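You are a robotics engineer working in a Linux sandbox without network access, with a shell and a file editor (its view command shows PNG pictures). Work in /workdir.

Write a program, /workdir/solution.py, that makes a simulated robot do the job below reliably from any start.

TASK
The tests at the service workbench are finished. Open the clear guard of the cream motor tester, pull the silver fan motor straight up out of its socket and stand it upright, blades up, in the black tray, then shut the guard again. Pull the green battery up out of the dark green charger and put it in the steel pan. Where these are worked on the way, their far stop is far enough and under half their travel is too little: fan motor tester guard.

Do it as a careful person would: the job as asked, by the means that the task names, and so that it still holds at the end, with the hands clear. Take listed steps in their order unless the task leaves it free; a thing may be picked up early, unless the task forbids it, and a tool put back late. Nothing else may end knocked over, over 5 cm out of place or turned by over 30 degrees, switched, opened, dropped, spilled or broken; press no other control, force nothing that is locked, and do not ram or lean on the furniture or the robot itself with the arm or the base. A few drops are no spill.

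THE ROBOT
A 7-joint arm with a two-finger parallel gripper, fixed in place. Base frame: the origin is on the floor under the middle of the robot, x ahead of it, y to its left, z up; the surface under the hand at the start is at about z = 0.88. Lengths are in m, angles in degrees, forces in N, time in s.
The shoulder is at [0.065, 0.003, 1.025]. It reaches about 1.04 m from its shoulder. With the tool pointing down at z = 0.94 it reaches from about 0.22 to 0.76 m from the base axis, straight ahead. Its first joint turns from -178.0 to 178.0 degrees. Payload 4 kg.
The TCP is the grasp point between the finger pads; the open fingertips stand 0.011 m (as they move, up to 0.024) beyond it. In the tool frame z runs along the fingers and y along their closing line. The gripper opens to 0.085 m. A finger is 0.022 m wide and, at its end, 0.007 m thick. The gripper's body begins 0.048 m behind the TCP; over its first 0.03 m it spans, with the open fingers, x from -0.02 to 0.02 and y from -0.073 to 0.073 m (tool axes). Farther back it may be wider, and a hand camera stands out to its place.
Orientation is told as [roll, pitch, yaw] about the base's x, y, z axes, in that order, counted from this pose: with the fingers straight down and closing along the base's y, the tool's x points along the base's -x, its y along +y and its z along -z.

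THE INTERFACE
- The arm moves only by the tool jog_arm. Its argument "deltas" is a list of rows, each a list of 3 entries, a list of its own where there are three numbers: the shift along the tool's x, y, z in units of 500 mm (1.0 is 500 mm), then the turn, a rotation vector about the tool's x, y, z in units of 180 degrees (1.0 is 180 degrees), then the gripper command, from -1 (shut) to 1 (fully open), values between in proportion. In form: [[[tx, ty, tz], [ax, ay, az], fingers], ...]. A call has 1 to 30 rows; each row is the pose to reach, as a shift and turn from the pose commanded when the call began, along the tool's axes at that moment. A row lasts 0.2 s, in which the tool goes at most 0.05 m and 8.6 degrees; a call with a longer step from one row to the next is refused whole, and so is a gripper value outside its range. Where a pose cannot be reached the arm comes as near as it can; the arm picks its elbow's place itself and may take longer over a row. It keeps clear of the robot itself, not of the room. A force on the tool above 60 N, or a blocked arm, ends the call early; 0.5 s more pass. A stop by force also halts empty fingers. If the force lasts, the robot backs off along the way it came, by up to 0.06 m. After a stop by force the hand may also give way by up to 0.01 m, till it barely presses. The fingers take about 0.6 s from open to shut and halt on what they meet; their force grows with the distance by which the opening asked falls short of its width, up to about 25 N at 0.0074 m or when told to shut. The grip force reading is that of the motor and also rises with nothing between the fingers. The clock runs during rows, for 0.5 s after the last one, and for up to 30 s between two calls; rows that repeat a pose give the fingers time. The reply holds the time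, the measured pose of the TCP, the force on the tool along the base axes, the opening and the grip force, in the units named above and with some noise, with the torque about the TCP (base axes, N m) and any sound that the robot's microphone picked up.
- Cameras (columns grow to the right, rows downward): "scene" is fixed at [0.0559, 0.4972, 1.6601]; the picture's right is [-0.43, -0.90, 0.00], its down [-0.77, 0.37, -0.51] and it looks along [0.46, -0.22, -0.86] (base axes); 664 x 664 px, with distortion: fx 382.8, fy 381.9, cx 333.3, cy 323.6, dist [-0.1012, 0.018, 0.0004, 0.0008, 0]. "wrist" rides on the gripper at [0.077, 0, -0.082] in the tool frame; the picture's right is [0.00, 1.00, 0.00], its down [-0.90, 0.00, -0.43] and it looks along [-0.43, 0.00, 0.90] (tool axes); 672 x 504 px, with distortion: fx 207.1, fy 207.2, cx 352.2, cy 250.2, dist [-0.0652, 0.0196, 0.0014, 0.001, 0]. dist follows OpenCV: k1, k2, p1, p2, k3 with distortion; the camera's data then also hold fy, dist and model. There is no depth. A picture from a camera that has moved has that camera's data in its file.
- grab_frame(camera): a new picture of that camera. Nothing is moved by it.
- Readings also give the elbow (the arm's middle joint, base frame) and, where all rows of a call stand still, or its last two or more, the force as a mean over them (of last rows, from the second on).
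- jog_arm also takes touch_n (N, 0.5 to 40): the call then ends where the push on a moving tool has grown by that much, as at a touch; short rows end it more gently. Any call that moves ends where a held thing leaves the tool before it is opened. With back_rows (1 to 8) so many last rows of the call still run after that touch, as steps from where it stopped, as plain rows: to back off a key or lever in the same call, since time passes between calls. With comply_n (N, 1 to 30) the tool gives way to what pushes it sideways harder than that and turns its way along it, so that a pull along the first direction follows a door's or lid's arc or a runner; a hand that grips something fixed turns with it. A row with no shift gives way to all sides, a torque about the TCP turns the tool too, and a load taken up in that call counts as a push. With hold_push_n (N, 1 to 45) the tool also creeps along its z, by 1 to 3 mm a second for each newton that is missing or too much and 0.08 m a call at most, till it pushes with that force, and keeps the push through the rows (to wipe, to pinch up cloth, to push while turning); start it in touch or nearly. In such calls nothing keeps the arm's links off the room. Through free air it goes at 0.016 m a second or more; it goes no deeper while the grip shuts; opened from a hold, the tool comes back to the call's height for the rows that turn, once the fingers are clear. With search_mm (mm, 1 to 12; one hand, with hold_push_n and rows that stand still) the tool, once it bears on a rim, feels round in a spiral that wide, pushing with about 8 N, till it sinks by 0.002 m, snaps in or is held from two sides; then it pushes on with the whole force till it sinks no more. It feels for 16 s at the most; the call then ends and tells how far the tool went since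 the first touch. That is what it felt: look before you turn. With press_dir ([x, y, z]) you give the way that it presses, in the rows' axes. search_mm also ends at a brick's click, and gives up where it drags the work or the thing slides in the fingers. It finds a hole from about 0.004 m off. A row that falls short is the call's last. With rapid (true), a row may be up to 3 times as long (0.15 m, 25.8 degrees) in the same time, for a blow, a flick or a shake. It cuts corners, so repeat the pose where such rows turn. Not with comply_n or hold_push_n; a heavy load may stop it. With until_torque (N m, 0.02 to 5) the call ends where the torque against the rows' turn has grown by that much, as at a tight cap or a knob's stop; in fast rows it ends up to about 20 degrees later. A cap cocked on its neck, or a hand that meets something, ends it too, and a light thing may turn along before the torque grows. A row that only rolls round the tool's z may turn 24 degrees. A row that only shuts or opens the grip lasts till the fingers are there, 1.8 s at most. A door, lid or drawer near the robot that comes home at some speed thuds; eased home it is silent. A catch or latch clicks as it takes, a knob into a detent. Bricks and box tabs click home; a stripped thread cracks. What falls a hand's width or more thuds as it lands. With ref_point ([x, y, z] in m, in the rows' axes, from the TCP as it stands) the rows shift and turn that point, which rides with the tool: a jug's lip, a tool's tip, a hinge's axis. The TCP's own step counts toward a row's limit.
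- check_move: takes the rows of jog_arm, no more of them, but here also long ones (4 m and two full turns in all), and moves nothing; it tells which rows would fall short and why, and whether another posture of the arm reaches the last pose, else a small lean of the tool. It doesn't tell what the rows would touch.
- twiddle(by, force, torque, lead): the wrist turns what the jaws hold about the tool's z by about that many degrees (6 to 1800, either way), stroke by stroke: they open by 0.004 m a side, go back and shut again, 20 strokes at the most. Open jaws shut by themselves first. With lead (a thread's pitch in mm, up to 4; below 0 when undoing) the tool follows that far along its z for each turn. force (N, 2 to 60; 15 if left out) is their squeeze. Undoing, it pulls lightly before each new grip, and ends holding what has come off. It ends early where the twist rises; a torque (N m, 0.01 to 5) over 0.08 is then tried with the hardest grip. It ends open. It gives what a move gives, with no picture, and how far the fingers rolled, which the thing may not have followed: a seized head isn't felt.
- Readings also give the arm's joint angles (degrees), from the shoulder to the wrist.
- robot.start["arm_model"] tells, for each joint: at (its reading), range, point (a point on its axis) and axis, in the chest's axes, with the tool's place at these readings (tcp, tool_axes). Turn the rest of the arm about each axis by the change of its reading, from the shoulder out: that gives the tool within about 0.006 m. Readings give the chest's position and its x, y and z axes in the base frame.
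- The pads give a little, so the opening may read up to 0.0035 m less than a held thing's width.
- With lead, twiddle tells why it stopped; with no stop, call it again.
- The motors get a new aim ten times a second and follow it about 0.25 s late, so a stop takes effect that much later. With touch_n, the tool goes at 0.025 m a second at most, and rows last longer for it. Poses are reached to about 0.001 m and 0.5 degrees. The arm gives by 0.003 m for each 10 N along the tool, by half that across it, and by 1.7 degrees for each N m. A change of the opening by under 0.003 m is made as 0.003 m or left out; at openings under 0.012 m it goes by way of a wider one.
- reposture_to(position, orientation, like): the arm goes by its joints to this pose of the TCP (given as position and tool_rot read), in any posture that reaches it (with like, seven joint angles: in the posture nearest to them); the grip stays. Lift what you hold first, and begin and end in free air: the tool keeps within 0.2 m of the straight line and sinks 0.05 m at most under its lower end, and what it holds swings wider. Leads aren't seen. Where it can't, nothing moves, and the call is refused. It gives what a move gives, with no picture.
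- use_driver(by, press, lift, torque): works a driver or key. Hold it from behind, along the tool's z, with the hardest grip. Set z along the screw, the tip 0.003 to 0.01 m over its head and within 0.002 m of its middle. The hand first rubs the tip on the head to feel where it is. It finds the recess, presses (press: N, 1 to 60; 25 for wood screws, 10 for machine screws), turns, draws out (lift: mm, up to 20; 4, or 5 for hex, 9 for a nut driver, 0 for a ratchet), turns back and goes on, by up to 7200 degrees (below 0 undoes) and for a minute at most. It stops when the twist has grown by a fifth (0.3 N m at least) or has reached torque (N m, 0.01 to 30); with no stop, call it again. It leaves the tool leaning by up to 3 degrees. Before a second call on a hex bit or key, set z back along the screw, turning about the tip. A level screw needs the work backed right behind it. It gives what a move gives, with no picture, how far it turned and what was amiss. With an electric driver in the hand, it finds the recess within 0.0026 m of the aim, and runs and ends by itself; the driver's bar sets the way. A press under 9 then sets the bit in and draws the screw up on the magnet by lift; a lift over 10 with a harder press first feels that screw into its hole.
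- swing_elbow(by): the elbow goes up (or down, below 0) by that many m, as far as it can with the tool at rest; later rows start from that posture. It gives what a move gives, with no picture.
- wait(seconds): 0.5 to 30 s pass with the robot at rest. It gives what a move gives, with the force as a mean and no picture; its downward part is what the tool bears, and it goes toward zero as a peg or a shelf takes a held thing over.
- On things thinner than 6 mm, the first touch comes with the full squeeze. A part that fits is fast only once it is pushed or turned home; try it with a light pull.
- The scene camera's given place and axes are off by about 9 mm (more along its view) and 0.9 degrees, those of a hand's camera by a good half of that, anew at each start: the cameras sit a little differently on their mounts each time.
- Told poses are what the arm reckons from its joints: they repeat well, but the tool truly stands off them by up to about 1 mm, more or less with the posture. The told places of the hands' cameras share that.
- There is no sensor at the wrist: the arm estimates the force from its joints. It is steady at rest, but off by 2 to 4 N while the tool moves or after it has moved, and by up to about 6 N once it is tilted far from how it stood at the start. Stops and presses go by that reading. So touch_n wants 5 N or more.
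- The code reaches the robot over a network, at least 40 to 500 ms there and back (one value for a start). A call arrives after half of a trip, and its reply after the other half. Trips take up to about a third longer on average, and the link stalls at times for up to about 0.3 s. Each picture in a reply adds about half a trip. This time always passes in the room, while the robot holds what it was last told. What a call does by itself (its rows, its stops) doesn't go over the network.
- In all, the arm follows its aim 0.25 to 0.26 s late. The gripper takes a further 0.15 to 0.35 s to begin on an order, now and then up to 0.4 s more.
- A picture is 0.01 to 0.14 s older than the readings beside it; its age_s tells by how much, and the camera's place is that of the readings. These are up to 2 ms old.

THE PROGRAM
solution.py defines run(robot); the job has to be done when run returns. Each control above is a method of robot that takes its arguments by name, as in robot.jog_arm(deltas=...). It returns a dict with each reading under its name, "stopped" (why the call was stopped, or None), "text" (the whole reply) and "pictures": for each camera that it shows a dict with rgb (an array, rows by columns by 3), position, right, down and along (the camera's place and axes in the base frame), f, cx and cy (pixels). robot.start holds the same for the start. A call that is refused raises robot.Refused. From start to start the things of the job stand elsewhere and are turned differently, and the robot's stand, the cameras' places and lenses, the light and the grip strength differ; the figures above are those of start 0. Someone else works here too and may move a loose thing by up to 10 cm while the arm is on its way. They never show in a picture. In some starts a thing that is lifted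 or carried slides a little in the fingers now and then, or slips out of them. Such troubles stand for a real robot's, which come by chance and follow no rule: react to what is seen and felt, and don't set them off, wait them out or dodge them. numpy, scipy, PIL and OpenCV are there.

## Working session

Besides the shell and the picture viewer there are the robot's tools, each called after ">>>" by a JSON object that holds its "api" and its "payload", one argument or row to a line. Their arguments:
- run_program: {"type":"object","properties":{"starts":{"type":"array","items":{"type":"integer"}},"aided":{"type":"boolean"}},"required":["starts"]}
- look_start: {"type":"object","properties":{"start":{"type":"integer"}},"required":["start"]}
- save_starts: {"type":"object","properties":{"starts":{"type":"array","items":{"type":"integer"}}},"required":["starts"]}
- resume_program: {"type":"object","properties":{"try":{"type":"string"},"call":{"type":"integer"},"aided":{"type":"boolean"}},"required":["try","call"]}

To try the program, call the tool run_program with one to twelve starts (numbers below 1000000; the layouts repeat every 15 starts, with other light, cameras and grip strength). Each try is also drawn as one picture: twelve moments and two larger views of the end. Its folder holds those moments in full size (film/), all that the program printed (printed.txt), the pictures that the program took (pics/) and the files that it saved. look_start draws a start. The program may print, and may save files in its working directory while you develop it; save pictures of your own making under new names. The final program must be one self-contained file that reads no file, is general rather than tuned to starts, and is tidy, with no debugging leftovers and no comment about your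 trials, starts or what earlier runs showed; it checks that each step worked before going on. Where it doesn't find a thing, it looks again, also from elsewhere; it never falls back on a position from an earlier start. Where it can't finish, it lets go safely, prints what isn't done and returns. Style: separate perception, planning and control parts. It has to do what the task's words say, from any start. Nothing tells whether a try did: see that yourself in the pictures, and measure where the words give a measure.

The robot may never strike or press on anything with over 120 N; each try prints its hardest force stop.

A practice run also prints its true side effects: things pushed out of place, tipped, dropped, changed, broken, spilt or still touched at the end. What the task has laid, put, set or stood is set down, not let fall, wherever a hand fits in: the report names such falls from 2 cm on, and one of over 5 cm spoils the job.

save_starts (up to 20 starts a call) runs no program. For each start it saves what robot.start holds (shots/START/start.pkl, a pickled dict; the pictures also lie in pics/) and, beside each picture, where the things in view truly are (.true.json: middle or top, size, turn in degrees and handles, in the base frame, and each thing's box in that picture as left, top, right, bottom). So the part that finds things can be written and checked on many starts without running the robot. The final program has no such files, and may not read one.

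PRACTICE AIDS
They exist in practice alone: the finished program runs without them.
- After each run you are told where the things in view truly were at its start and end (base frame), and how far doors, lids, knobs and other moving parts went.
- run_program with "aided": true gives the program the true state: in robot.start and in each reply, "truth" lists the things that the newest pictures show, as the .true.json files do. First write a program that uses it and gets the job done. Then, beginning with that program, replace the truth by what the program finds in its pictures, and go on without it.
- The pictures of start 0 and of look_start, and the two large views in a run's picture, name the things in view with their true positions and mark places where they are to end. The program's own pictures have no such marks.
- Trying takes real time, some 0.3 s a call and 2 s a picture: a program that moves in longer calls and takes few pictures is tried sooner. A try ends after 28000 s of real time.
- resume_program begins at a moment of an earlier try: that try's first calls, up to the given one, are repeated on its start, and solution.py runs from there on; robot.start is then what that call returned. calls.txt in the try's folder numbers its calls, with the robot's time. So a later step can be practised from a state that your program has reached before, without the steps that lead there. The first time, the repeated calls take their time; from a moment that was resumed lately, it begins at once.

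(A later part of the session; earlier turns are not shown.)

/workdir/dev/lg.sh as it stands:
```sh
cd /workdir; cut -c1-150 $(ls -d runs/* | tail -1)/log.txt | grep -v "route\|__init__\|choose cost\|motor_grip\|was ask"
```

```bash
sh /workdir/dev/lg.sh | grep -v "let_go\|seek"
```

```text
t180 find_level charger [1] [ 0.154 -0.6    0.88 ] 0.15 -> ([ 0.154 -0.6    0.88 ] y-90.1 t0.0) q0.60 pic1
t180 find_level battery [1] [ 0.104 -0.58   0.88 ] 0.1 0.9400000000000001 -> ([ 0.155 -0.599  0.94 ] y89.9 t0.0) q0.92 pic1
t188 find_level pan [1] [ 0.088 -0.301  0.88 ] 0.15 -> ([ 0.089 -0.301  0.88 ] y-159.6 t0.0) q0.83 pic2
t196 find_near battery [1] ([ 0.155 -0.599  0.94 ] y89.9 t0.0) 0.01 -> ([ 0.158 -0.602  0.94 ] y-90.4 t8.5) q0.90 pic3
t207 take Grasp -> None op 0.0479 tcp [ 0.155 -0.6    1.011]
t235 find_loose battery [3] [ 0.135 -0.51   0.93 ] 0.15 -> ([ 0.139 -0.502  0.941] y-99.2 t8.0) q0.86 pic6
t264 find_loose battery [6] [ 0.139 -0.502  0.941] 0.02 -> ([ 0.137 -0.502  0.94 ] y-99.2 t4.9) q0.73 pic9
t279 find_level pan [1] [ 0.089 -0.301  0.88 ] 0.15 -> ([ 0.089 -0.301  0.88 ] y-159.6 t0.0) q0.82 pic10
t289 find_near battery [1] ([ 0.137 -0.502  0.94 ] y-99.2 t4.9) 0.01 -> ([ 0.139 -0.501  0.937] y-101.0 t9.0) q0.80 pic11
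t299   stop: stopped in row 9: the held thing left the tool; the commanded pose is  [] [ 0.137 -0.501  0.997] op 0.0035 [1.2, 0.4, -1.6]
t299 take RAISED it slipped out of the fingers
t323 find_loose battery [3] [ 0.137 -0.501  0.93 ] 0.15 -> ([ 0.138 -0.514  0.93 ] y-99.2 t13.2) q0.82 pic14
t351 find_loose battery [6] [ 0.138 -0.514  0.93 ] 0.02 -> ([ 0.136 -0.51   0.939] y-98.9 t3.5) q0.75 pic17
t367 find_level pan [1] [ 0.089 -0.301  0.88 ] 0.15 -> ([ 0.089 -0.301  0.88 ] y20.4 t0.0) q0.84 pic18
t375 find_near battery [1] ([ 0.136 -0.51   0.939] y-98.9 t3.5) 0.01 -> ([ 0.14  -0.503  0.927] y-101.1 t12.5) q0.72 pic19
t392 find_loose battery [3] [ 0.136 -0.51   0.93 ] 0.15 -> ([ 0.138 -0.511  0.941] y80.2 t11.1) q0.86 pic22
t421 find_loose battery [6] [ 0.138 -0.511  0.941] 0.02 -> ([ 0.136 -0.509  0.939] y-98.8 t1.5) q0.75 pic25
t421 find_level pan [6] [ 0.089 -0.301  0.88 ] 0.11 -> ([ 0.089 -0.301  0.88 ] y20.4 t0.0) q0.63 pic25
t421 battery_lies ([ 0.136 -0.509  0.939] y-98.8 t1.5) [6] -> False op 0.0851 tcp [ 0.138 -0.56   1.11 ]
t438 find_level pan [1] [ 0.089 -0.301  0.88 ] 0.15 -> ([ 0.089 -0.301  0.88 ] y20.4 t0.0) q0.83 pic26
t450 find_near battery [1] ([ 0.136 -0.509  0.939] y-98.8 t1.5) 0.01 -> ([ 0.141 -0.498  0.922] y82.0 t18.1) q0.76 pic27
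t468 find_loose battery [3] [ 0.136 -0.509  0.93 ] 0.15 -> ([ 0.138 -0.511  0.941] y-99.8 t11.4) q0.86 pic30
t497 find_loose battery [6] [ 0.138 -0.511  0.941] 0.02 -> ([ 0.136 -0.509  0.94 ] y81.0 t1.8) q0.74 pic33
t497 find_level pan [6] [ 0.089 -0.301  0.88 ] 0.11 -> ([ 0.089 -0.301  0.88 ] y-159.6 t0.0) q0.64 pic33
t497 battery_lies ([ 0.136 -0.509  0.94 ] y81.0 t1.8) [6] -> False op 0.0851 tcp [ 0.137 -0.56   1.11 ]
t515 find_level pan [1] [ 0.089 -0.301  0.88 ] 0.15 -> ([ 0.088 -0.301  0.88 ] y20.3 t0.0) q0.83 pic34
t523 find_near battery [1] ([ 0.136 -0.509  0.94 ] y81.0 t1.8) 0.01 -> ([ 0.138 -0.51   0.94 ] y-99.8 t8.2) q0.69 pic35
t535 take Grasp -> None op 0.0479 tcp [ 0.136 -0.509  1.011]
t570 find_loose battery [3] [ 0.106 -0.381  0.93 ] 0.15 -> ([ 0.107 -0.456  0.913] y-153.7 t90.3) q0.82 pic38
t596 find_loose battery [6] [ 0.107 -0.456  0.913] 0.02 -> ([ 0.108 -0.455  0.916] y99.3 t93.4) q0.73 pic41
t605 find_level pan [1] [ 0.088 -0.301  0.88 ] 0.15 -> ([ 0.088 -0.301  0.88 ] y-159.6 t0.0) q0.82 pic42
t621 find_near battery [1] ([ 0.108 -0.455  0.916] y99.3 t93.4) 0.01 -> ([ 0.085 -0.458  0.887] y161.9 t80.8) q0.85 pic43
t640 find_loose battery [3] [ 0.108 -0.455  0.93 ] 0.15 -> ([ 0.107 -0.455  0.917] y-149.8 t89.6) q0.84 pic46
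t669 find_loose battery [6] [ 0.107 -0.455  0.917] 0.02 -> ([ 0.107 -0.455  0.916] y-152.7 t90.4) q0.78 pic49
t669 find_level pan [6] [ 0.088 -0.301  0.88 ] 0.11 -> ([ 0.089 -0.301  0.88 ] y20.4 t0.0) q0.67 pic49
t669 battery_lies ([ 0.107 -0.455  0.916] y-152.7 t90.4) [6] -> False op 0.0847 tcp [ 0.061 -0.533  1.068]
t678 find_level pan [1] [0.1 0.  0. ] 0.8 -> ([ 0.076 -0.29   0.88 ] y-158.8 t0.0) q0.75 pic49
t687 find_level pan [1] [ 0.076 -0.29   0.88 ] 0.15 -> ([ 0.088 -0.301  0.88 ] y20.4 t0.0) q0.85 pic50
t696 find_near battery [1] ([ 0.107 -0.455  0.916] y-152.7 t90.4) 0.01 -> ([ 0.108 -0.439  0.902] y-108.1 t76.3) q0.84 pic51
t720 find_loose battery [3] [ 0.107 -0.455  0.93 ] 0.15 -> ([ 0.108 -0.457  0.918] y-91.8 t85.8) q0.85 pic54
t746 find_loose battery [6] [ 0.108 -0.457  0.918] 0.02 -> ([ 0.107 -0.455  0.916] y-98.2 t86.6) q0.76 pic57
t746 find_level pan [6] [ 0.088 -0.301  0.88 ] 0.11 -> ([ 0.089 -0.301  0.88 ] y20.4 t0.0) q0.65 pic57
t746 battery_lies ([ 0.107 -0.455  0.916] y-98.2 t86.6) [6] -> False op 0.0847 tcp [ 0.185 -0.502  1.069]
t755 find_level pan [1] [ 0.088 -0.301  0.88 ] 0.15 -> ([ 0.088 -0.301  0.88 ] y20.4 t0.0) q0.82 pic58
t771 find_near battery [1] ([ 0.107 -0.455  0.916] y-98.2 t86.6) 0.01 -> ([ 0.108 -0.452  0.918] y108.2 t94.6) q0.84 pic59
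t784 take Grasp -> None op 0.0500 tcp [ 0.107 -0.456  1.038]
t815 find_loose battery [3] [ 0.088 -0.301  0.93 ] 0.15 -> ([ 0.12  -0.297  0.918] y131.6 t89.0) q0.84 pic62
t851 find_loose battery [6] [ 0.12  -0.297  0.918] 0.02 -> ([ 0.119 -0.296  0.92 ] y118.8 t89.6) q0.71 pic65
t874 find_level pan [1] [ 0.088 -0.301  0.88 ] 0.15 -> ([ 0.089 -0.301  0.88 ] y-159.7 t0.0) q0.80 pic66
t883 find_near battery [1] ([ 0.119 -0.296  0.92 ] y118.8 t89.6) 0.01 -> ([ 0.117 -0.299  0.923] y67.3 t82.2) q0.70 pic67
t896 take Grasp -> None op 0.0479 tcp [ 0.119 -0.295  1.037]
t899   stop: None ['heard: thud'] [ 0.085 -0.301  1.036] op 0.0703 [1.8, 0.4, 0.7]
t935 find_loose battery [3] [ 0.085 -0.301  0.93 ] 0.15 -> ([ 0.088 -0.303  0.923] y114.8 t93.8) q0.88 pic70
t970 find_loose battery [6] [ 0.088 -0.303  0.923] 0.02 -> ([ 0.087 -0.301  0.919] y-98.1 t90.5) q0.72 pic73
```

```bash
cd /workdir && wc -l src/*.py && cat src/p0_common.py src/p1_perception.py
```

```text
  130 src/p0_common.py
  516 src/p1_perception.py
  433 src/p2_planning.py
   81 src/p3_control.py
  390 src/p4_job.py
 1550 total
"""Clear the service workbench: fan motor into the black tray, battery into the steel pan.

Parts: geometry and the things' dimensions, perception, planning, control, and the job.
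Lengths are in m and angles in degrees.
"""
import copy
import itertools
from dataclasses import dataclass

import cv2
import numpy as np
from scipy import ndimage
from scipy.spatial.transform import Rotation

# ======================================================================================
# Geometry and the dimensions of the things
# ======================================================================================

X, Y, Z = np.eye(3)
CORNERS = np.array(list(itertools.product((-0.5, 0.5), repeat=3)))
FINGERS_DOWN = np.diag([1.0, -1.0, -1.0])
BENCH_Z = 0.88

# The tester's frame lies on the bench under the socket, with x from its front to its back.
DECK_Z = 0.05
HINGE = np.array([0.106, 0.0, 0.100])
HANDLE = np.array([-0.136, 0.0, 0.112])
HANDLE_THICKNESS = 0.011
GUARD_OPEN = 95.0

MOTOR_SIZE = np.array([0.074, 0.074, 0.050])
FAN_RADIUS = 0.064
FAN_Z = 0.066
BATTERY_SIZE = np.array([0.076, 0.048, 0.050])
BAY_Z = 0.035
TRAY_SIZE = np.array([0.160, 0.114, 0.041])
PAN_SIZE = np.array([0.240, 0.160, 0.055])
FLOOR_Z = 0.004


class Unfinished(Exception):
    """A step of the job cannot be completed."""


def rot(axis, angle):
    return Rotation.from_rotvec(np.radians(angle) * axis).as_matrix()


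def wrap(angle, period=360.0):
    return (angle + period / 2) % period - period / 2


@dataclass
class Frame:
    """A position with three axes (the columns of R), in the robot's base frame."""
    p: np.ndarray
    R: np.ndarray

    @staticmethod
    def upright(x, y, z, yaw):
        return Frame(np.array([x, y, z], float), rot(Z, yaw))

    @property
    def yaw(self):
        return float(np.degrees(np.arctan2(self.R[1, 0], self.R[0, 0])))

    @property
    def tilt(self):
        return float(np.degrees(np.arccos(np.clip(self.R[2, 2], -1, 1))))

    def levelled(self):
        """The same frame, stood upright by the least turn."""
        return Frame(self.p, Rotation.align_vectors(Z, self.R[:, 2])[0].as_matrix() @ self.R)

    def at(self, local):
        return self.p + np.asarray(local) @ self.R.T

    def local(self, points):
        return (np.asarray(points) - self.p) @ self.R

    def __matmul__(self, other):
        return Frame(self.at(other.p), self.R @ other.R)

    def inverse(self):
        return Frame(-self.p @ self.R, self.R.T)

    def shifted(self, shift):
        return Frame(self.p + shift, self.R)

    def at_height(self, z):
        return self.shifted((z - self.p[2]) * Z)

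    def spun(self, angle):
        """The same frame, turned about its own z."""
        return Frame(self.p, self.R @ rot(Z, angle))

    def backed(self, distance):
        """The same frame, drawn back along its own z."""
        return self.shifted(-distance * self.R[:, 2])

    def distance(self, other):
        return float(np.linalg.norm(self.p - other.p))

    def turn_to(self, other):
        """The rotation vector, in this frame's axes and in degrees, that leads to other."""
        return Rotation.from_matrix(self.R.T @ other.R).as_rotvec(degrees=True)

    def towards(self, other, part):
        turn = Rotation.from_rotvec(part * self.turn_to(other), degrees=True).as_matrix()
        return Frame(self.p + part * (other.p - self.p), self.R @ turn)


BASE = Frame.upright(0, 0, 0, 0)


def swung(tester, angle):
    """The frame that rides with the guard; it is the tester's own when the guard is shut."""
    return tester @ Frame(HINGE - rot(Y, angle) @ HINGE, rot(Y, angle))


def leaning(heading, lean):
    """Tool axes with the fingers leaning from straight down towards heading, camera on top."""
    return rot(Z, heading) @ rot(Y, -lean) @ FINGERS_DOWN


def facing_motor(distance, height, lean):
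    """A tool pose in the motor's frame, with the fingers level with each other."""
    return Frame(np.array([-distance, 0.0, height]), leaning(0, lean))


# ======================================================================================
# Perception
# ======================================================================================

# Warmth, greenness and lightness, as log ratios to the bench's wood: usual values and spreads.
COLOURS = {
    "wood": ((0.0, 0.0, 0.0), (0.20, 0.08, 0.55)),
    "cream": ((-0.46, 0.0, 0.45), (0.17, 0.08, 0.35)),
    "steel": ((-0.52, -0.03, 0.10), (0.17, 0.06, 0.65)),
    "matt black": ((-0.42, -0.03, -0.90), (0.22, 0.09, 0.75)),
    "glossy black": ((-0.56, -0.04, -1.00), (0.22, 0.09, 1.30)),
    "display": ((-0.70, 0.25, -2.00), (0.45, 0.40, 0.80)),
    "key": ((-0.75, 0.55, 0.10), (0.50, 0.35, 0.60)),
    "charger": ((-0.53, 0.07, -0.75), (0.15, 0.06, 0.50)),
    "battery": ((-0.61, 0.11, -0.35), (0.20, 0.055, 0.65)),
    "hub": ((-0.47, -0.03, -0.65), (0.22, 0.09, 0.90)),
    "silver": ((-0.50, -0.03, 0.05), (0.28, 0.10, 1.40)),
}
BLURS = (1.0, 2.0, 3.5)
FINGERTIP_ROW, PALM_ROW = 280, 385

# Which of x, y, z and the turns about them are unknown.
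FIXED = np.zeros(6)
ON_A_LEVEL = np.array([1.0, 1, 0, 0, 0, 1])
UNTURNED = np.array([1.0, 1, 1, 0, 0, 0])
BETWEEN_PADS = np.array([1.0, 0, 1, 0, 1, 0])
ANYHOW = np.ones(6)


@dataclass
class Model:
    """What a thing looks like, sampled in its own frame."""
    edges: np.ndarray    # rows of a point, a direction and the normals of the two faces there
    patches: np.ndarray  # rows of a point, a normal and the index of a colour

    def __add__(self, other):
        return Model(np.vstack([self.edges, other.edges]), np.vstack([self.patches, other.patches]))

    def placed(self, frame):
        edges, patches = self.edges @ frame.R.T, self.patches.copy()
        edges[:, 0] += frame.p
        patches[:, :3], patches[:, 3:6] = frame.at(patches[:, :3]), patches[:, 3:6] @ frame.R.T
        return Model(edges, patches)

    def where(self, test):
        return Model(self.edges[test(self.edges[:, 0])], self.patches[test(self.patches[:, :3])])

    @property
    def middle(self):
        return self.edges[:, 0].mean(axis=0)

    @property
    def radius(self):
        return np.linalg.norm(self.edges[:, 0] - self.middle, axis=1).mean()


def rectangle(x0, x1, y0, y1, z):
    return np.array([[x0, y0, z], [x1, y0, z], [x1, y1, z], [x0, y1, z]])


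def centred(length, width, z):
    return rectangle(-length / 2, length / 2, -width / 2, width / 2, z)


def circle(radius, z, count=10):
    return np.array([rot(Z, 360 * k / count) @ [radius, 0, z] for k in range(count)])


def spread_over(corners, counts):
    """A grid of points inside a four-sided face."""
    u, v = [part.reshape(-1, 1) for part in np.meshgrid(*[(np.arange(n) + 0.5) / n for n in counts])]
    a, b, c, d = corners
    return (1 - v) * (a + u * (b - a)) + v * (d + u * (c - d))


def painted(points, colour, normal=Z):
    rows = [[*point, *normal, list(COLOURS).index(colour)] for point in points]
    return Model(np.empty((0, 4, 3)), np.array(rows))


def along_sides(corners, ends, normals, others, spacing, rounding):
    """Edge points between each corner and its end, short of the rounded part at both."""
    rows = []
    for a, b, normal, other in zip(*np.broadcast_arrays(corners, ends, normals, others)):
        length = np.linalg.norm(b - a)
        count = round((length - 2 * rounding) / spacing)
        for place in rounding + (np.arange(count) + 0.5) / max(count, 1) * (length - 2 * rounding):
            rows.append([a + place / length * (b - a), (b - a) / length, normal, other])
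    return Model(np.reshape(rows, (-1, 4, 3)), np.empty((0, 7)))


def outline(top, bottom=None, spacing=0.012, rounding=0.0):
    """The edges of a convex solid between two level polygons, or of one flat polygon."""
    after = np.roll(top, -1, axis=0)
    if bottom is None:
        return along_sides(top, after, Z, -Z, spacing, rounding)
    sides = np.cross(after - top, top - bottom)
    sides /= np.linalg.norm(sides, axis=1, keepdims=True)
    return (along_sides(top, after, sides, Z, spacing, rounding)
            + along_sides(bottom, np.roll(bottom, -1, axis=0), sides, -Z, spacing, rounding)
            + along_sides(top, bottom, sides, np.roll(sides, 1, axis=0), spacing, rounding))


def block(x0, x1, y0, y1, z0, z1, colour, counts, spacing=0.012):
    top = rectangle(x0, x1, y0, y1, z1)
    return outline(top, top - (z1 - z0) * Z if z1 > z0 else None, spacing) + painted(spread_over(top, counts), colour)


def rounded_box(middle, size, radius, colour, spacing=0.008):
    """A box with rounded edges; it is a rod where it is just two radii wide and high."""
    inner, parts = np.array(size) / 2 - radius, []
    for along, half in zip(np.eye(3), inner):
        for angle in range(15, 360 * (half > 0), 30):
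            out = rot(along, angle) @ np.roll(along, 1)
            point = np.sign(out.round(6)) * inner + radius * out
            normals = rot(along, -15) @ out, rot(along, 15) @ out
            parts.append(along_sides([point - half * along], point + half * along, *normals, spacing, 0.0))
    for axis, side in itertools.product(range(3), (-1, 1)):
        points = spread_over(np.roll(centred(2, 2, side), axis + 1, axis=1) * inner, (3, 3))
        parts.append(painted(np.unique(points, axis=0), colour, side * np.eye(3)[axis]))
    return sum(parts[1:], parts[0]).placed(BASE.shifted(middle))


def motor_solid(motor):
    return motor.at(CORNERS * MOTOR_SIZE + MOTOR_SIZE[2] / 2 * Z)


def battery_solid(battery):
    return battery.at(CORNERS * BATTERY_SIZE * 1.1)


def surroundings(length, width):
    corners = centred(length, width, 0.0)
    return painted(np.linspace(corners, np.roll(corners, 1, axis=0), 4, endpoint=False).reshape(-1, 3), "wood")


def tester_model():
    top = rectangle(-0.2092, 0.129, -0.129, 0.129, DECK_Z - 0.002)
    deck = outline(top, top * [1, 1, 0], 0.016, 0.012)
    return (deck.where(lambda p: (p[:, 0] < 0.1) & (p[:, 2] > 0.04))
            + painted(spread_over(rectangle(-0.203, -0.187, -0.125, 0.125, DECK_Z), (1, 8)), "cream")
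            + painted(spread_over(rectangle(-0.155, -0.06, -0.12, 0.12, DECK_Z), (2, 6)), "cream")
            + block(-0.1835, -0.1562, 0.011, 0.1093, DECK_Z + 0.001, DECK_Z + 0.001, "display", (2, 6), 0.007)
            + block(-0.1795, -0.160, -0.060, -0.0205, DECK_Z + 0.001, DECK_Z + 0.006, "key", (2, 3), 0.008)
            + block(-0.188, -0.153, -0.111, -0.0897, DECK_Z + 0.002, DECK_Z + 0.008, "key", (3, 2), 0.008))


def handle_model():
    width = HANDLE_THICKNESS
    model = rounded_box(HANDLE, (width, 0.087, width), width / 2, "matt black")
    for y in (-0.05, 0.05):
        model += rounded_box(HANDLE + [0.02, y, 0], (0.031, width, width), width / 2, "matt black", 0.005)
    return model


def charger_model():
    top = rectangle(-0.108, 0.058, -0.167, 0.046, BAY_Z)
    model = outline(top, top - BAY_Z * Z, 0.016, 0.008) + painted(spread_over(top, (4, 6)), "charger")
    model += block(-0.064, -0.029, -0.162, -0.141, BAY_Z + 0.002, BAY_Z + 0.008, "key", (3, 2), 0.008)
    for y in (0.0037, -0.0763):
        model += block(-0.095, -0.076, y - 0.023, y + 0.023, BAY_Z, BAY_Z, "display", (1, 3), 0.008)
    return model + surroundings(0.21, 0.26).placed(Frame.upright(-0.025, -0.06, 0, 0))


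def tray_model():
    rim = centred(0.156, 0.110, TRAY_SIZE[2])
    return (outline(rim, centred(0.150, 0.104, 0), 0.008, 0.012)
            + painted(spread_over(rim, (7, 5)), "glossy black") + surroundings(0.21, 0.165))


def pan_model():
    rim = centred(0.251, 0.171, PAN_SIZE[2])
    return (outline(rim, spacing=0.012, rounding=0.02)
            + outline(centred(0.235, 0.155, PAN_SIZE[2]), spacing=0.024, rounding=0.02)
            + painted(spread_over(rim, (7, 5)), "steel") + surroundings(0.31, 0.23))


def battery_model():
    """About the battery's middle; its top bears print and its bottom contacts."""
    half = BATTERY_SIZE / 2
    top = centred(*BATTERY_SIZE[:2] - 0.001, half[2] - 0.001)
    model = outline(top, top * [1, 1, -1], 0.008, 0.005)
    for axis, side in itertools.product(range(3), (-1, 1)):
        points = spread_over(np.roll(centred(2, 2, side), axis + 1, axis=1) * half, (6, 6) if axis == 2 else (3, 3))
        model += painted(points[(axis < 2) | (np.abs(points[:, 1]) > 0.018)], "battery", side * np.eye(3)[axis])
    return model


def fan_model():
    """The hub and the blades, in the motor's frame, which lies under its middle."""
    model = outline(circle(0.014, 0.008), circle(0.014, -0.008), 0.008) + painted(circle(0.007, 0.008), "hub")
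    for out in circle(1, 0):
        model += painted([0.014 * out + 0.004 * Z, 0.014 * out - 0.004 * Z], "hub", out)
    blade = block(0.016, 0.062, -0.014, 0.014, 0.0, 0.0, "silver", (3, 2), 0.009).where(lambda p: p[:, 0] > 0.02)
    for k in range(5):
        model += blade.placed(BASE.spun(72 * k))
    return model.placed(BASE.shifted(FAN_Z * Z))


FAN, MOTOR_BODY = fan_model(), rounded_box(MOTOR_SIZE[2] / 2 * Z, MOTOR_SIZE, 0.006, "silver")
MODELS = {"tester": tester_model(), "handle": handle_model(), "charger": charger_model(), "tray": tray_model(),
          "pan": pan_model(), "battery": battery_model(), "motor": MOTOR_BODY + FAN}
LEAST_QUALITY = {"tester": 0.42, "handle": 0.55, "charger": 0.42, "tray": 0.57, "pan": 0.55, "battery": 0.45,
                 "motor": 0.5}


class Camera:
    """Holds how a camera sits off the place that is told for it."""

    def __init__(self, shift, turn):
        self.doubt = np.repeat([shift, np.radians(turn)], 3)
        self.offset = np.zeros(6)


class View:
    """An undistorted picture with maps of its colours and edges."""

    def __init__(self, picture, camera, lowest_row=None):
        self.camera = camera
        axes = np.array([picture["right"], picture["down"], picture["along"]]).T
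        self.told = Frame(np.array(picture["position"]), Rotation.from_matrix(axes).as_matrix())
        lens = np.array([[picture["f"], 0, picture["cx"]], [0, picture["fy"], picture["cy"]], [0, 0, 1]])
        self.lens = lens + [[0, 0, 30], [0, 0, 30], [0, 0, 0]]
        height, width = picture["rgb"].shape[:2]
        x, y = cv2.initUndistortRectifyMap(lens, np.array(picture["dist"]), None, self.lens,
                                           (width + 60, height + 60), cv2.CV_32FC1)
        seen = (x > 2) & (x < width - 3) & (y > 2) & (y < (lowest_row or height - 3))
        seen[[0, -1]], seen[:, [0, -1]] = False, False
        self.seen = seen[..., None].astype(np.float32)
        self.rgb = cv2.remap(picture["rgb"].astype(np.float32), x, y, cv2.INTER_LINEAR,
                             borderMode=cv2.BORDER_REPLICATE)
        self.colours = self._colour_maps()
        self.gradient, self.edges = self._edge_maps()

    def _colour_maps(self):
        red, green, blue = np.log(cv2.GaussianBlur(self.rgb, (0, 0), 1.0) + 8).transpose(2, 0, 1)
< truncated lines 374-385 >
...ubled = np.dstack([(gy * gy - gx * gx).sum(axis=2), -2 * (gx * gy).sum(axis=2)])
        doubled /= np.linalg.norm(doubled, axis=2, keepdims=True) + 0.06
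        return np.stack([gx, gy], axis=3), [cv2.GaussianBlur(doubled, (0, 0), blur) * blur ** 0.6 * self.seen
                                            for blur in BLURS]

    def without(self, solids):
        """The same view with convex solids, each given by its corners, left out of it."""
        view = copy.copy(self)
        view.seen = self.seen.copy()
        for corners in solids:
            hull = cv2.convexHull(np.int32(np.clip(self.project(corners), -4000, 4000) + 0.5))
            cv2.fillConvexPoly(view.seen, hull, 0)
            cv2.polylines(view.seen, [hull], True, 0, 4)
        view.colours, view.gradient = self.colours * view.seen, self.gradient * view.seen[..., None]
        view.edges = [edges * view.seen for edges in self.edges]
        return view

    def relative_to(self, frame):
        view = copy.copy(self)
        view.told = frame.inverse() @ self.told
        return view

    def frame(self, change=0.0):
        offset = self.camera.offset + change
        return self.told @ Frame(offset[:3], Rotation.from_rotvec(offset[3:]).as_matrix())

    def project(self, points, change=0.0):
        ray = self.frame(change).local(points) @ self.lens.T
        return ray[..., :2] / np.maximum(ray[..., 2:], 0.01)

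    def _pixels(self, rays):
        depth = np.maximum(rays[:, 2], 0.01)
        u, v = rays[:, 0] / depth, rays[:, 1] / depth
        height, width = self.seen.shape[:2]
        index = np.clip(v + 0.5, 0, height - 1).astype(int) * width + np.clip(u + 0.5, 0, width - 1).astype(int)
        return u, v, index * (rays[:, 2] > 0.01)

    def in_sight(self, model, pose):
        """The share of the model that the picture shows."""
        rays = self.frame().local(pose.at(model.edges[:, 0])) @ self.lens.T
        share = self.seen.reshape(-1)[self._pixels(rays)[2]].mean()
        return share * facing(model.patches, pose.local(self.frame().p)[None]).any()

    def rate(self, model, p, R, level=None):
        """How well the model's colours, and its edges at a level of blur, fit in many poses."""
        frame = self.frame()
        to_image = self.lens @ frame.R.T
        turn, shift = np.float32(to_image @ R), np.float32((p - frame.p) @ to_image.T)[..., None]
        eye = np.float32(np.einsum("nij,ni->nj", R, frame.p - p))
        points, colours = np.float32(model.patches[:, :3]), model.patches[:, 6].astype(int)
        shown = facing(model.patches, eye)
        index = self._pixels(turn @ points.T + shift)[2]
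        fit = self.colours.reshape(-1)[index * len(COLOURS) + colours]
        colour = (fit * shown).sum(axis=1) / np.maximum(shown.sum(axis=1), 1)
        if level is None:
            return colour
        points, directions = np.float32(model.edges[:, :2]).transpose(1, 0, 2)
        shown = prominence(model.edges, eye) * shown.any(axis=1, keepdims=True)
        u, v, index = self._pixels(turn @ points.T + shift)
        along = turn @ directions.T
        du, dv = along[:, 0] - u * along[:, 2], along[:, 1] - v * along[:, 2]
        edge = self.edges[level].reshape(-1, 2)[index]
        fit = (edge[..., 0] * (du * du - dv * dv) + edge[..., 1] * 2 * du * dv) / (du * du + dv * dv + 1e-9)
        extent = np.maximum(shown.sum(axis=1), 1)  # poses that show more of the model count for more
        return (colour + (fit * shown).sum(axis=1) / np.sqrt(extent * extent.max())) / 2

    def nearest_edges(self, model, pose, reach):
        """For the outline's points: the normals in the picture, the edges' pixels and their trust."""
        edges = model.edges[prominence(model.edges, pose.local(self.frame().p)[None])[0] > 0.15]
        pixels = self.project(pose.at(edges[:, 0]))
        normals = (self.project(pose.at(edges[:, 0] + 0.001 * edges[:, 1])) - pixels) @ [[0, 1], [-1, 0]]
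        normals /= np.linalg.norm(normals, axis=1, keepdims=True) + 1e-9
        steps = np.arange(-reach, reach + 0.1, 0.25)
        line = np.float32(pixels[:, None] + steps[:, None] * normals[:, None])
        gradient = np.stack([cv2.remap(self.gradient[..., k].copy(), line, None, cv2.INTER_CUBIC)
                             for k in (0, 1)], axis=3)
        strength = np.linalg.norm((gradient * normals[:, None, None]).sum(axis=3), axis=2)
        peak = strength > np.maximum(np.roll(strength, 1, axis=1), np.roll(strength, -1, axis=1))
        peak[:, [0, -1]] = False
        best = np.argmax(strength * peak / (1 + (steps / reach) ** 2), axis=1)
        found = (strength * peak)[np.arange(len(best)), best]
        return edges[:, 0], normals, line[np.arange(len(best)), best], found ** 2 / (found ** 2 + 0.1)


def facing(patches, eyes):
    """Which patches each eye sees at more than a grazing angle."""
    heights = eyes @ patches[:, 3:6].T - (patches[:, :3] * patches[:, 3:6]).sum(axis=1)
    return heights > 0.3 * np.linalg.norm(eyes, axis=1, keepdims=True)


def prominence(edges, eyes):
    """How much of each edge each eye sees on the outline, where just one of its two faces is turned to it."""
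    first, second = (eyes @ edges[:, k].T - (edges[:, 0] * edges[:, k]).sum(axis=1) for k in (2, 3))
    scale = np.linalg.norm(eyes, axis=1, keepdims=True) * np.linalg.norm(edges[:, 2] - edges[:, 3], axis=1)
    return np.float32((first * second < 0) * np.abs(first - second) / scale)


def rate(model, views, p, R, level=None):
    parts = np.array_split(np.arange(len(p)), 1 + len(p) // 2000)
    return np.concatenate([np.mean([view.rate(model, p[k], R[k], level) for view in views], axis=0)
                           for k in parts])


def quality(model, views, pose):
    """How well the part of the model that is in sight fits; more than 0.5 is a good fit."""
    in_sight = np.mean([view.in_sight(model, pose) for view in views])
    return rate(model, views, pose.p[None], pose.R[None], 0)[0] / max(in_sight, 0.5)


def best_of(model, views, poses):
    p, R = np.array([f.p for f in poses]), np.array([f.R for f in poses])
    return int(np.argmax(rate(model, views, p, R, 0) + rate(model, views, p, R, 1)))


def search(model, views, p, R, freedom, random):
    """Climb from the most promising of many seed poses to the pose that fits the views best."""
    best = np.argsort(-rate(model, views, p, R))[:max(len(p) // 6, 20000)]
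    p, R = p[best], R[best]
    score = rate(model, views, p, R, 2)
    tries = int(4 * freedom.sum())
    for count, stride, level in ((300, 0.008, 2), (200, 0.006, 2), (120, 0.005, 2), (70, 0.004, 1), (40, 0.003, 1),
                                 (25, 0.002, 1), (15, 0.002, 0), (10, 0.001, 0), (10, 0.001, 0)):
        best = np.argsort(-score)[:count]
        steps = random.normal(size=(len(best), tries, 6)) * freedom * np.repeat([stride, stride / model.radius], 3)
        steps[:, 0] = 0
        middles = ((p + R @ model.middle)[best, None] + steps[..., :3]).reshape(-1, 3)
        R = Rotation.from_rotvec(steps[..., 3:].reshape(-1, 3)).as_matrix() @ np.repeat(R[best], tries, axis=0)
        p = middles - R @ model.middle
        score = rate(model, views, p, R, level)
        winners = score.reshape(-1, tries).argmax(axis=1) + tries * np.arange(len(best))
        p, R, score = p[winners], R[winners], score[winners]
    return Frame(p[score.argmax()], R[score.argmax()])


def fit(views, matches, pose, freedom, camera, tolerance):
    """One robust least-squares step for a pose, and for a camera's offset, towards matched pixels."""
    def moved(change):
        return Frame(pose.p + change[:3], Rotation.from_rotvec(change[3:6]).as_matrix() @ pose.R)

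    def misses(change):
        return np.concatenate([((view.project(moved(change).at(points), change[6:]) - pixels) * normals).sum(axis=1)
                               for view, (points, normals, pixels, _) in zip(views, matches)])

    doubt = np.concatenate([freedom * np.repeat([0.01, 0.1], 3), camera.doubt if camera else FIXED])
    free = np.flatnonzero(doubt)
    trust, miss = np.concatenate([match[3] for match in matches]), misses(np.zeros(12))
    slopes = np.array([(misses(1e-5 * np.eye(12)[k]) - miss) / 1e-5 for k in free]).T * doubt[free]
    so_far = np.concatenate([FIXED, camera.offset if camera else FIXED])[free] / doubt[free]
    step = np.zeros(len(free))
    for _ in range(4):
        weights = trust / (1 + ((miss + slopes @ step) / tolerance) ** 2)
        step = -np.linalg.solve(slopes.T * weights @ slopes + np.eye(len(free)), slopes.T * weights @ miss + so_far)
    change = np.zeros(12)
    change[free] = step * doubt[free]
    if camera:
        camera.offset += change[6:]
    return moved(change)


def adjust(model, views, pose, freedom, camera=None):
    """Fit the pose to the edges to a fraction of a pixel, and with it a camera's offset."""
    for reach in (4, 3, 2, 2):
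        pose = fit(views, [view.nearest_edges(model, pose, reach) for view in views], pose, freedom, camera, reach / 3)
    return pose


def adjust_motor(views, pose, freedom):
    """Like adjust, for the motor. Also gives its model, with the freely turning fan set as it is seen."""
    for _ in range(2):
        spin, turn = 2 * best_of(FAN, views, [pose.spun(angle) for angle in range(0, 72, 2)]), 0
        if freedom.all():
            blade = rectangle(0, FAN_RADIUS, -0.015, 0.015, FAN_Z)
            between = [view.without([pose.spun(spin + 72 * k).at(blade) for k in range(5)]) for view in views]
            turn = best_of(MOTOR_BODY, between, [pose.spun(angle) for angle in range(90)])
        fan = FAN.placed(BASE.spun(spin - turn))
        eyes = pose.local([view.frame().p for view in views]) - FAN_Z * Z
        from_above = (eyes[:, 2] > 0.4 * np.linalg.norm(eyes, axis=1)).all()
        pose = adjust(fan if from_above else MOTOR_BODY + fan, views, pose.spun(turn), freedom)
    return pose, MOTOR_BODY + fan


def reconcile(sightings, pose, freedom):
    """Shift a camera and a pose until the points of each sighting appear in its view where they were sighted."""
    matches = []
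    for view, points, sighted in sightings:
        matches.append((np.repeat(points, 2, axis=0), np.tile(np.eye(2), (len(points), 1)),
                        np.repeat(view.project(sighted), 2, axis=0), np.full(2 * len(points), 0.1)))
    views = [view for view, _, _ in sightings]
    for _ in range(2):
        pose = fit(views, matches, pose, freedom, views[0].camera, 5.0)
    return pose


class Eyes:
    """Takes pictures and finds the things in them. What is not found is given as None."""

    def __init__(self, robot):
        self.robot = robot
        self.hand_camera, self.scene_camera = Camera(0.005, 0.5), Camera(0.009, 0.9)
        self.random = np.random.default_rng(0)

    def hand_view(self, lowest_row=FINGERTIP_ROW):
        return View(self.robot.grab_frame(camera="wrist")["pictures"]["wrist"], self.hand_camera, lowest_row)

    def scene_view(self):
        return View(self.robot.grab_frame(camera="scene")["pictures"]["scene"], self.scene_camera)

    def _seeds(self, centre, radius, heights, count):
        """Upright poses scattered over a disc and a range of heights."""
        bearing, yaw = self.random.uniform(-np.pi, np.pi, (2, count))
        distance = radius * np.sqrt(self.random.random(count))
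        p = np.c_[centre[0] + distance * np.cos(bearing), centre[1] + distance * np.sin(bearing),
                  self.random.uniform(*heights, count)]
        return p, Rotation.from_rotvec(yaw[:, None] * Z).as_matrix()

    def _best(self, name, views, seeds, freedom, leniency=0.0):
        model, pose = MODELS[name], search(MODELS[name], views, *seeds, freedom, self.random)
        if name == "motor":
            pose, model = adjust_motor(views, pose, freedom)
        else:
            pose = adjust(model, views, pose, freedom)
        return pose if quality(model, views, pose) > LEAST_QUALITY[name] - leniency else None

    def find_level(self, name, views, centre, radius, height=BENCH_Z, leniency=0.0):
        """A thing that stands level at a known height."""
        seeds = self._seeds(centre, radius, (height, height), int(10000 + 150000 * radius ** 2))
        return self._best(name, views, seeds, ON_A_LEVEL, leniency)

    def find_loose(self, name, views, centre, radius):
        """A thing that may lie in any way, on the bench or on another thing."""
        p, R = self._seeds(centre, radius, (BENCH_Z + 0.02, BENCH_Z + 0.14), int(60000 + 2e6 * radius ** 2))
        tilts = self._seeds(Z, 1.0, (0, 0), len(p))[0] * self.random.choice([0.3, 1.8], (len(p), 1))
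        R = Rotation.from_rotvec(tilts).as_matrix() @ R
        return self._best(name, views, (p - R @ MODELS[name].middle, R), ANYHOW)

    def find_near(self, name, views, pose, spread):
        """A thing that is about at the pose, but may be turned about its own z."""
        p, spin = self._seeds(pose.p, spread, pose.p[2] + np.array([-spread, spread]), 20000)
        tilts = Rotation.from_rotvec(self.random.normal(size=p.shape) * spread * 6).as_matrix()
        return self._best(name, views, (p, tilts @ pose.R @ spin), ANYHOW)

    def motor_grip(self, view, tool):
        """The tool's pose in the frame of the held motor, which can slide and swing between the pads."""
        views = [view.relative_to(tool)]
        steps = np.arange(0.022, 0.054, 0.003)
        poses = [facing_motor(*grip).inverse() for grip in itertools.product(steps, steps, range(55, 140, 3))]
        p, R = np.array([pose.p for pose in poses]), np.array([pose.R for pose in poses])
        spins = [MOTOR_BODY + FAN.placed(BASE.spun(spin)) for spin in range(0, 72, 8)]
        by_edges = [rate(model, views, p, R, 2) - rate(model, views, p, R) / 2 for model in spins]
        pose, model = adjust_motor(views, poses[np.max(by_edges, axis=0).argmax()], BETWEEN_PADS)
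        return pose.inverse() if quality(model, views, pose) > LEAST_QUALITY["motor"] - 0.1 else None

    def guard_angle(self, views, tester):
        model, angles = MODELS["handle"], np.arange(-3, GUARD_OPEN + 3, 0.25)
        angle = angles[best_of(model, views, [swung(tester, angle) for angle in angles])]
        pose = adjust(model, views, swung(tester, angle), UNTURNED)
        return angle if quality(model, views, pose) > LEAST_QUALITY["handle"] else None

    def calibrate_hand(self, views, tester):
        """Correct the hand camera from views of the tester from several sides; gives its pose."""
        poses = [self.find_level("tester", [view], tester.p, 0.05, leniency=0.1) for view in views]
        if not all(poses):
            return None
        model = MODELS["tester"] + MODELS["handle"]
        points = MODELS["tester"].edges[::8, 0]
        tester = reconcile([(view, points, pose.at(points)) for view, pose in zip(views, poses)], poses[0], ON_A_LEVEL)
        return adjust(model, views, tester, ON_A_LEVEL, self.hand_camera)
```

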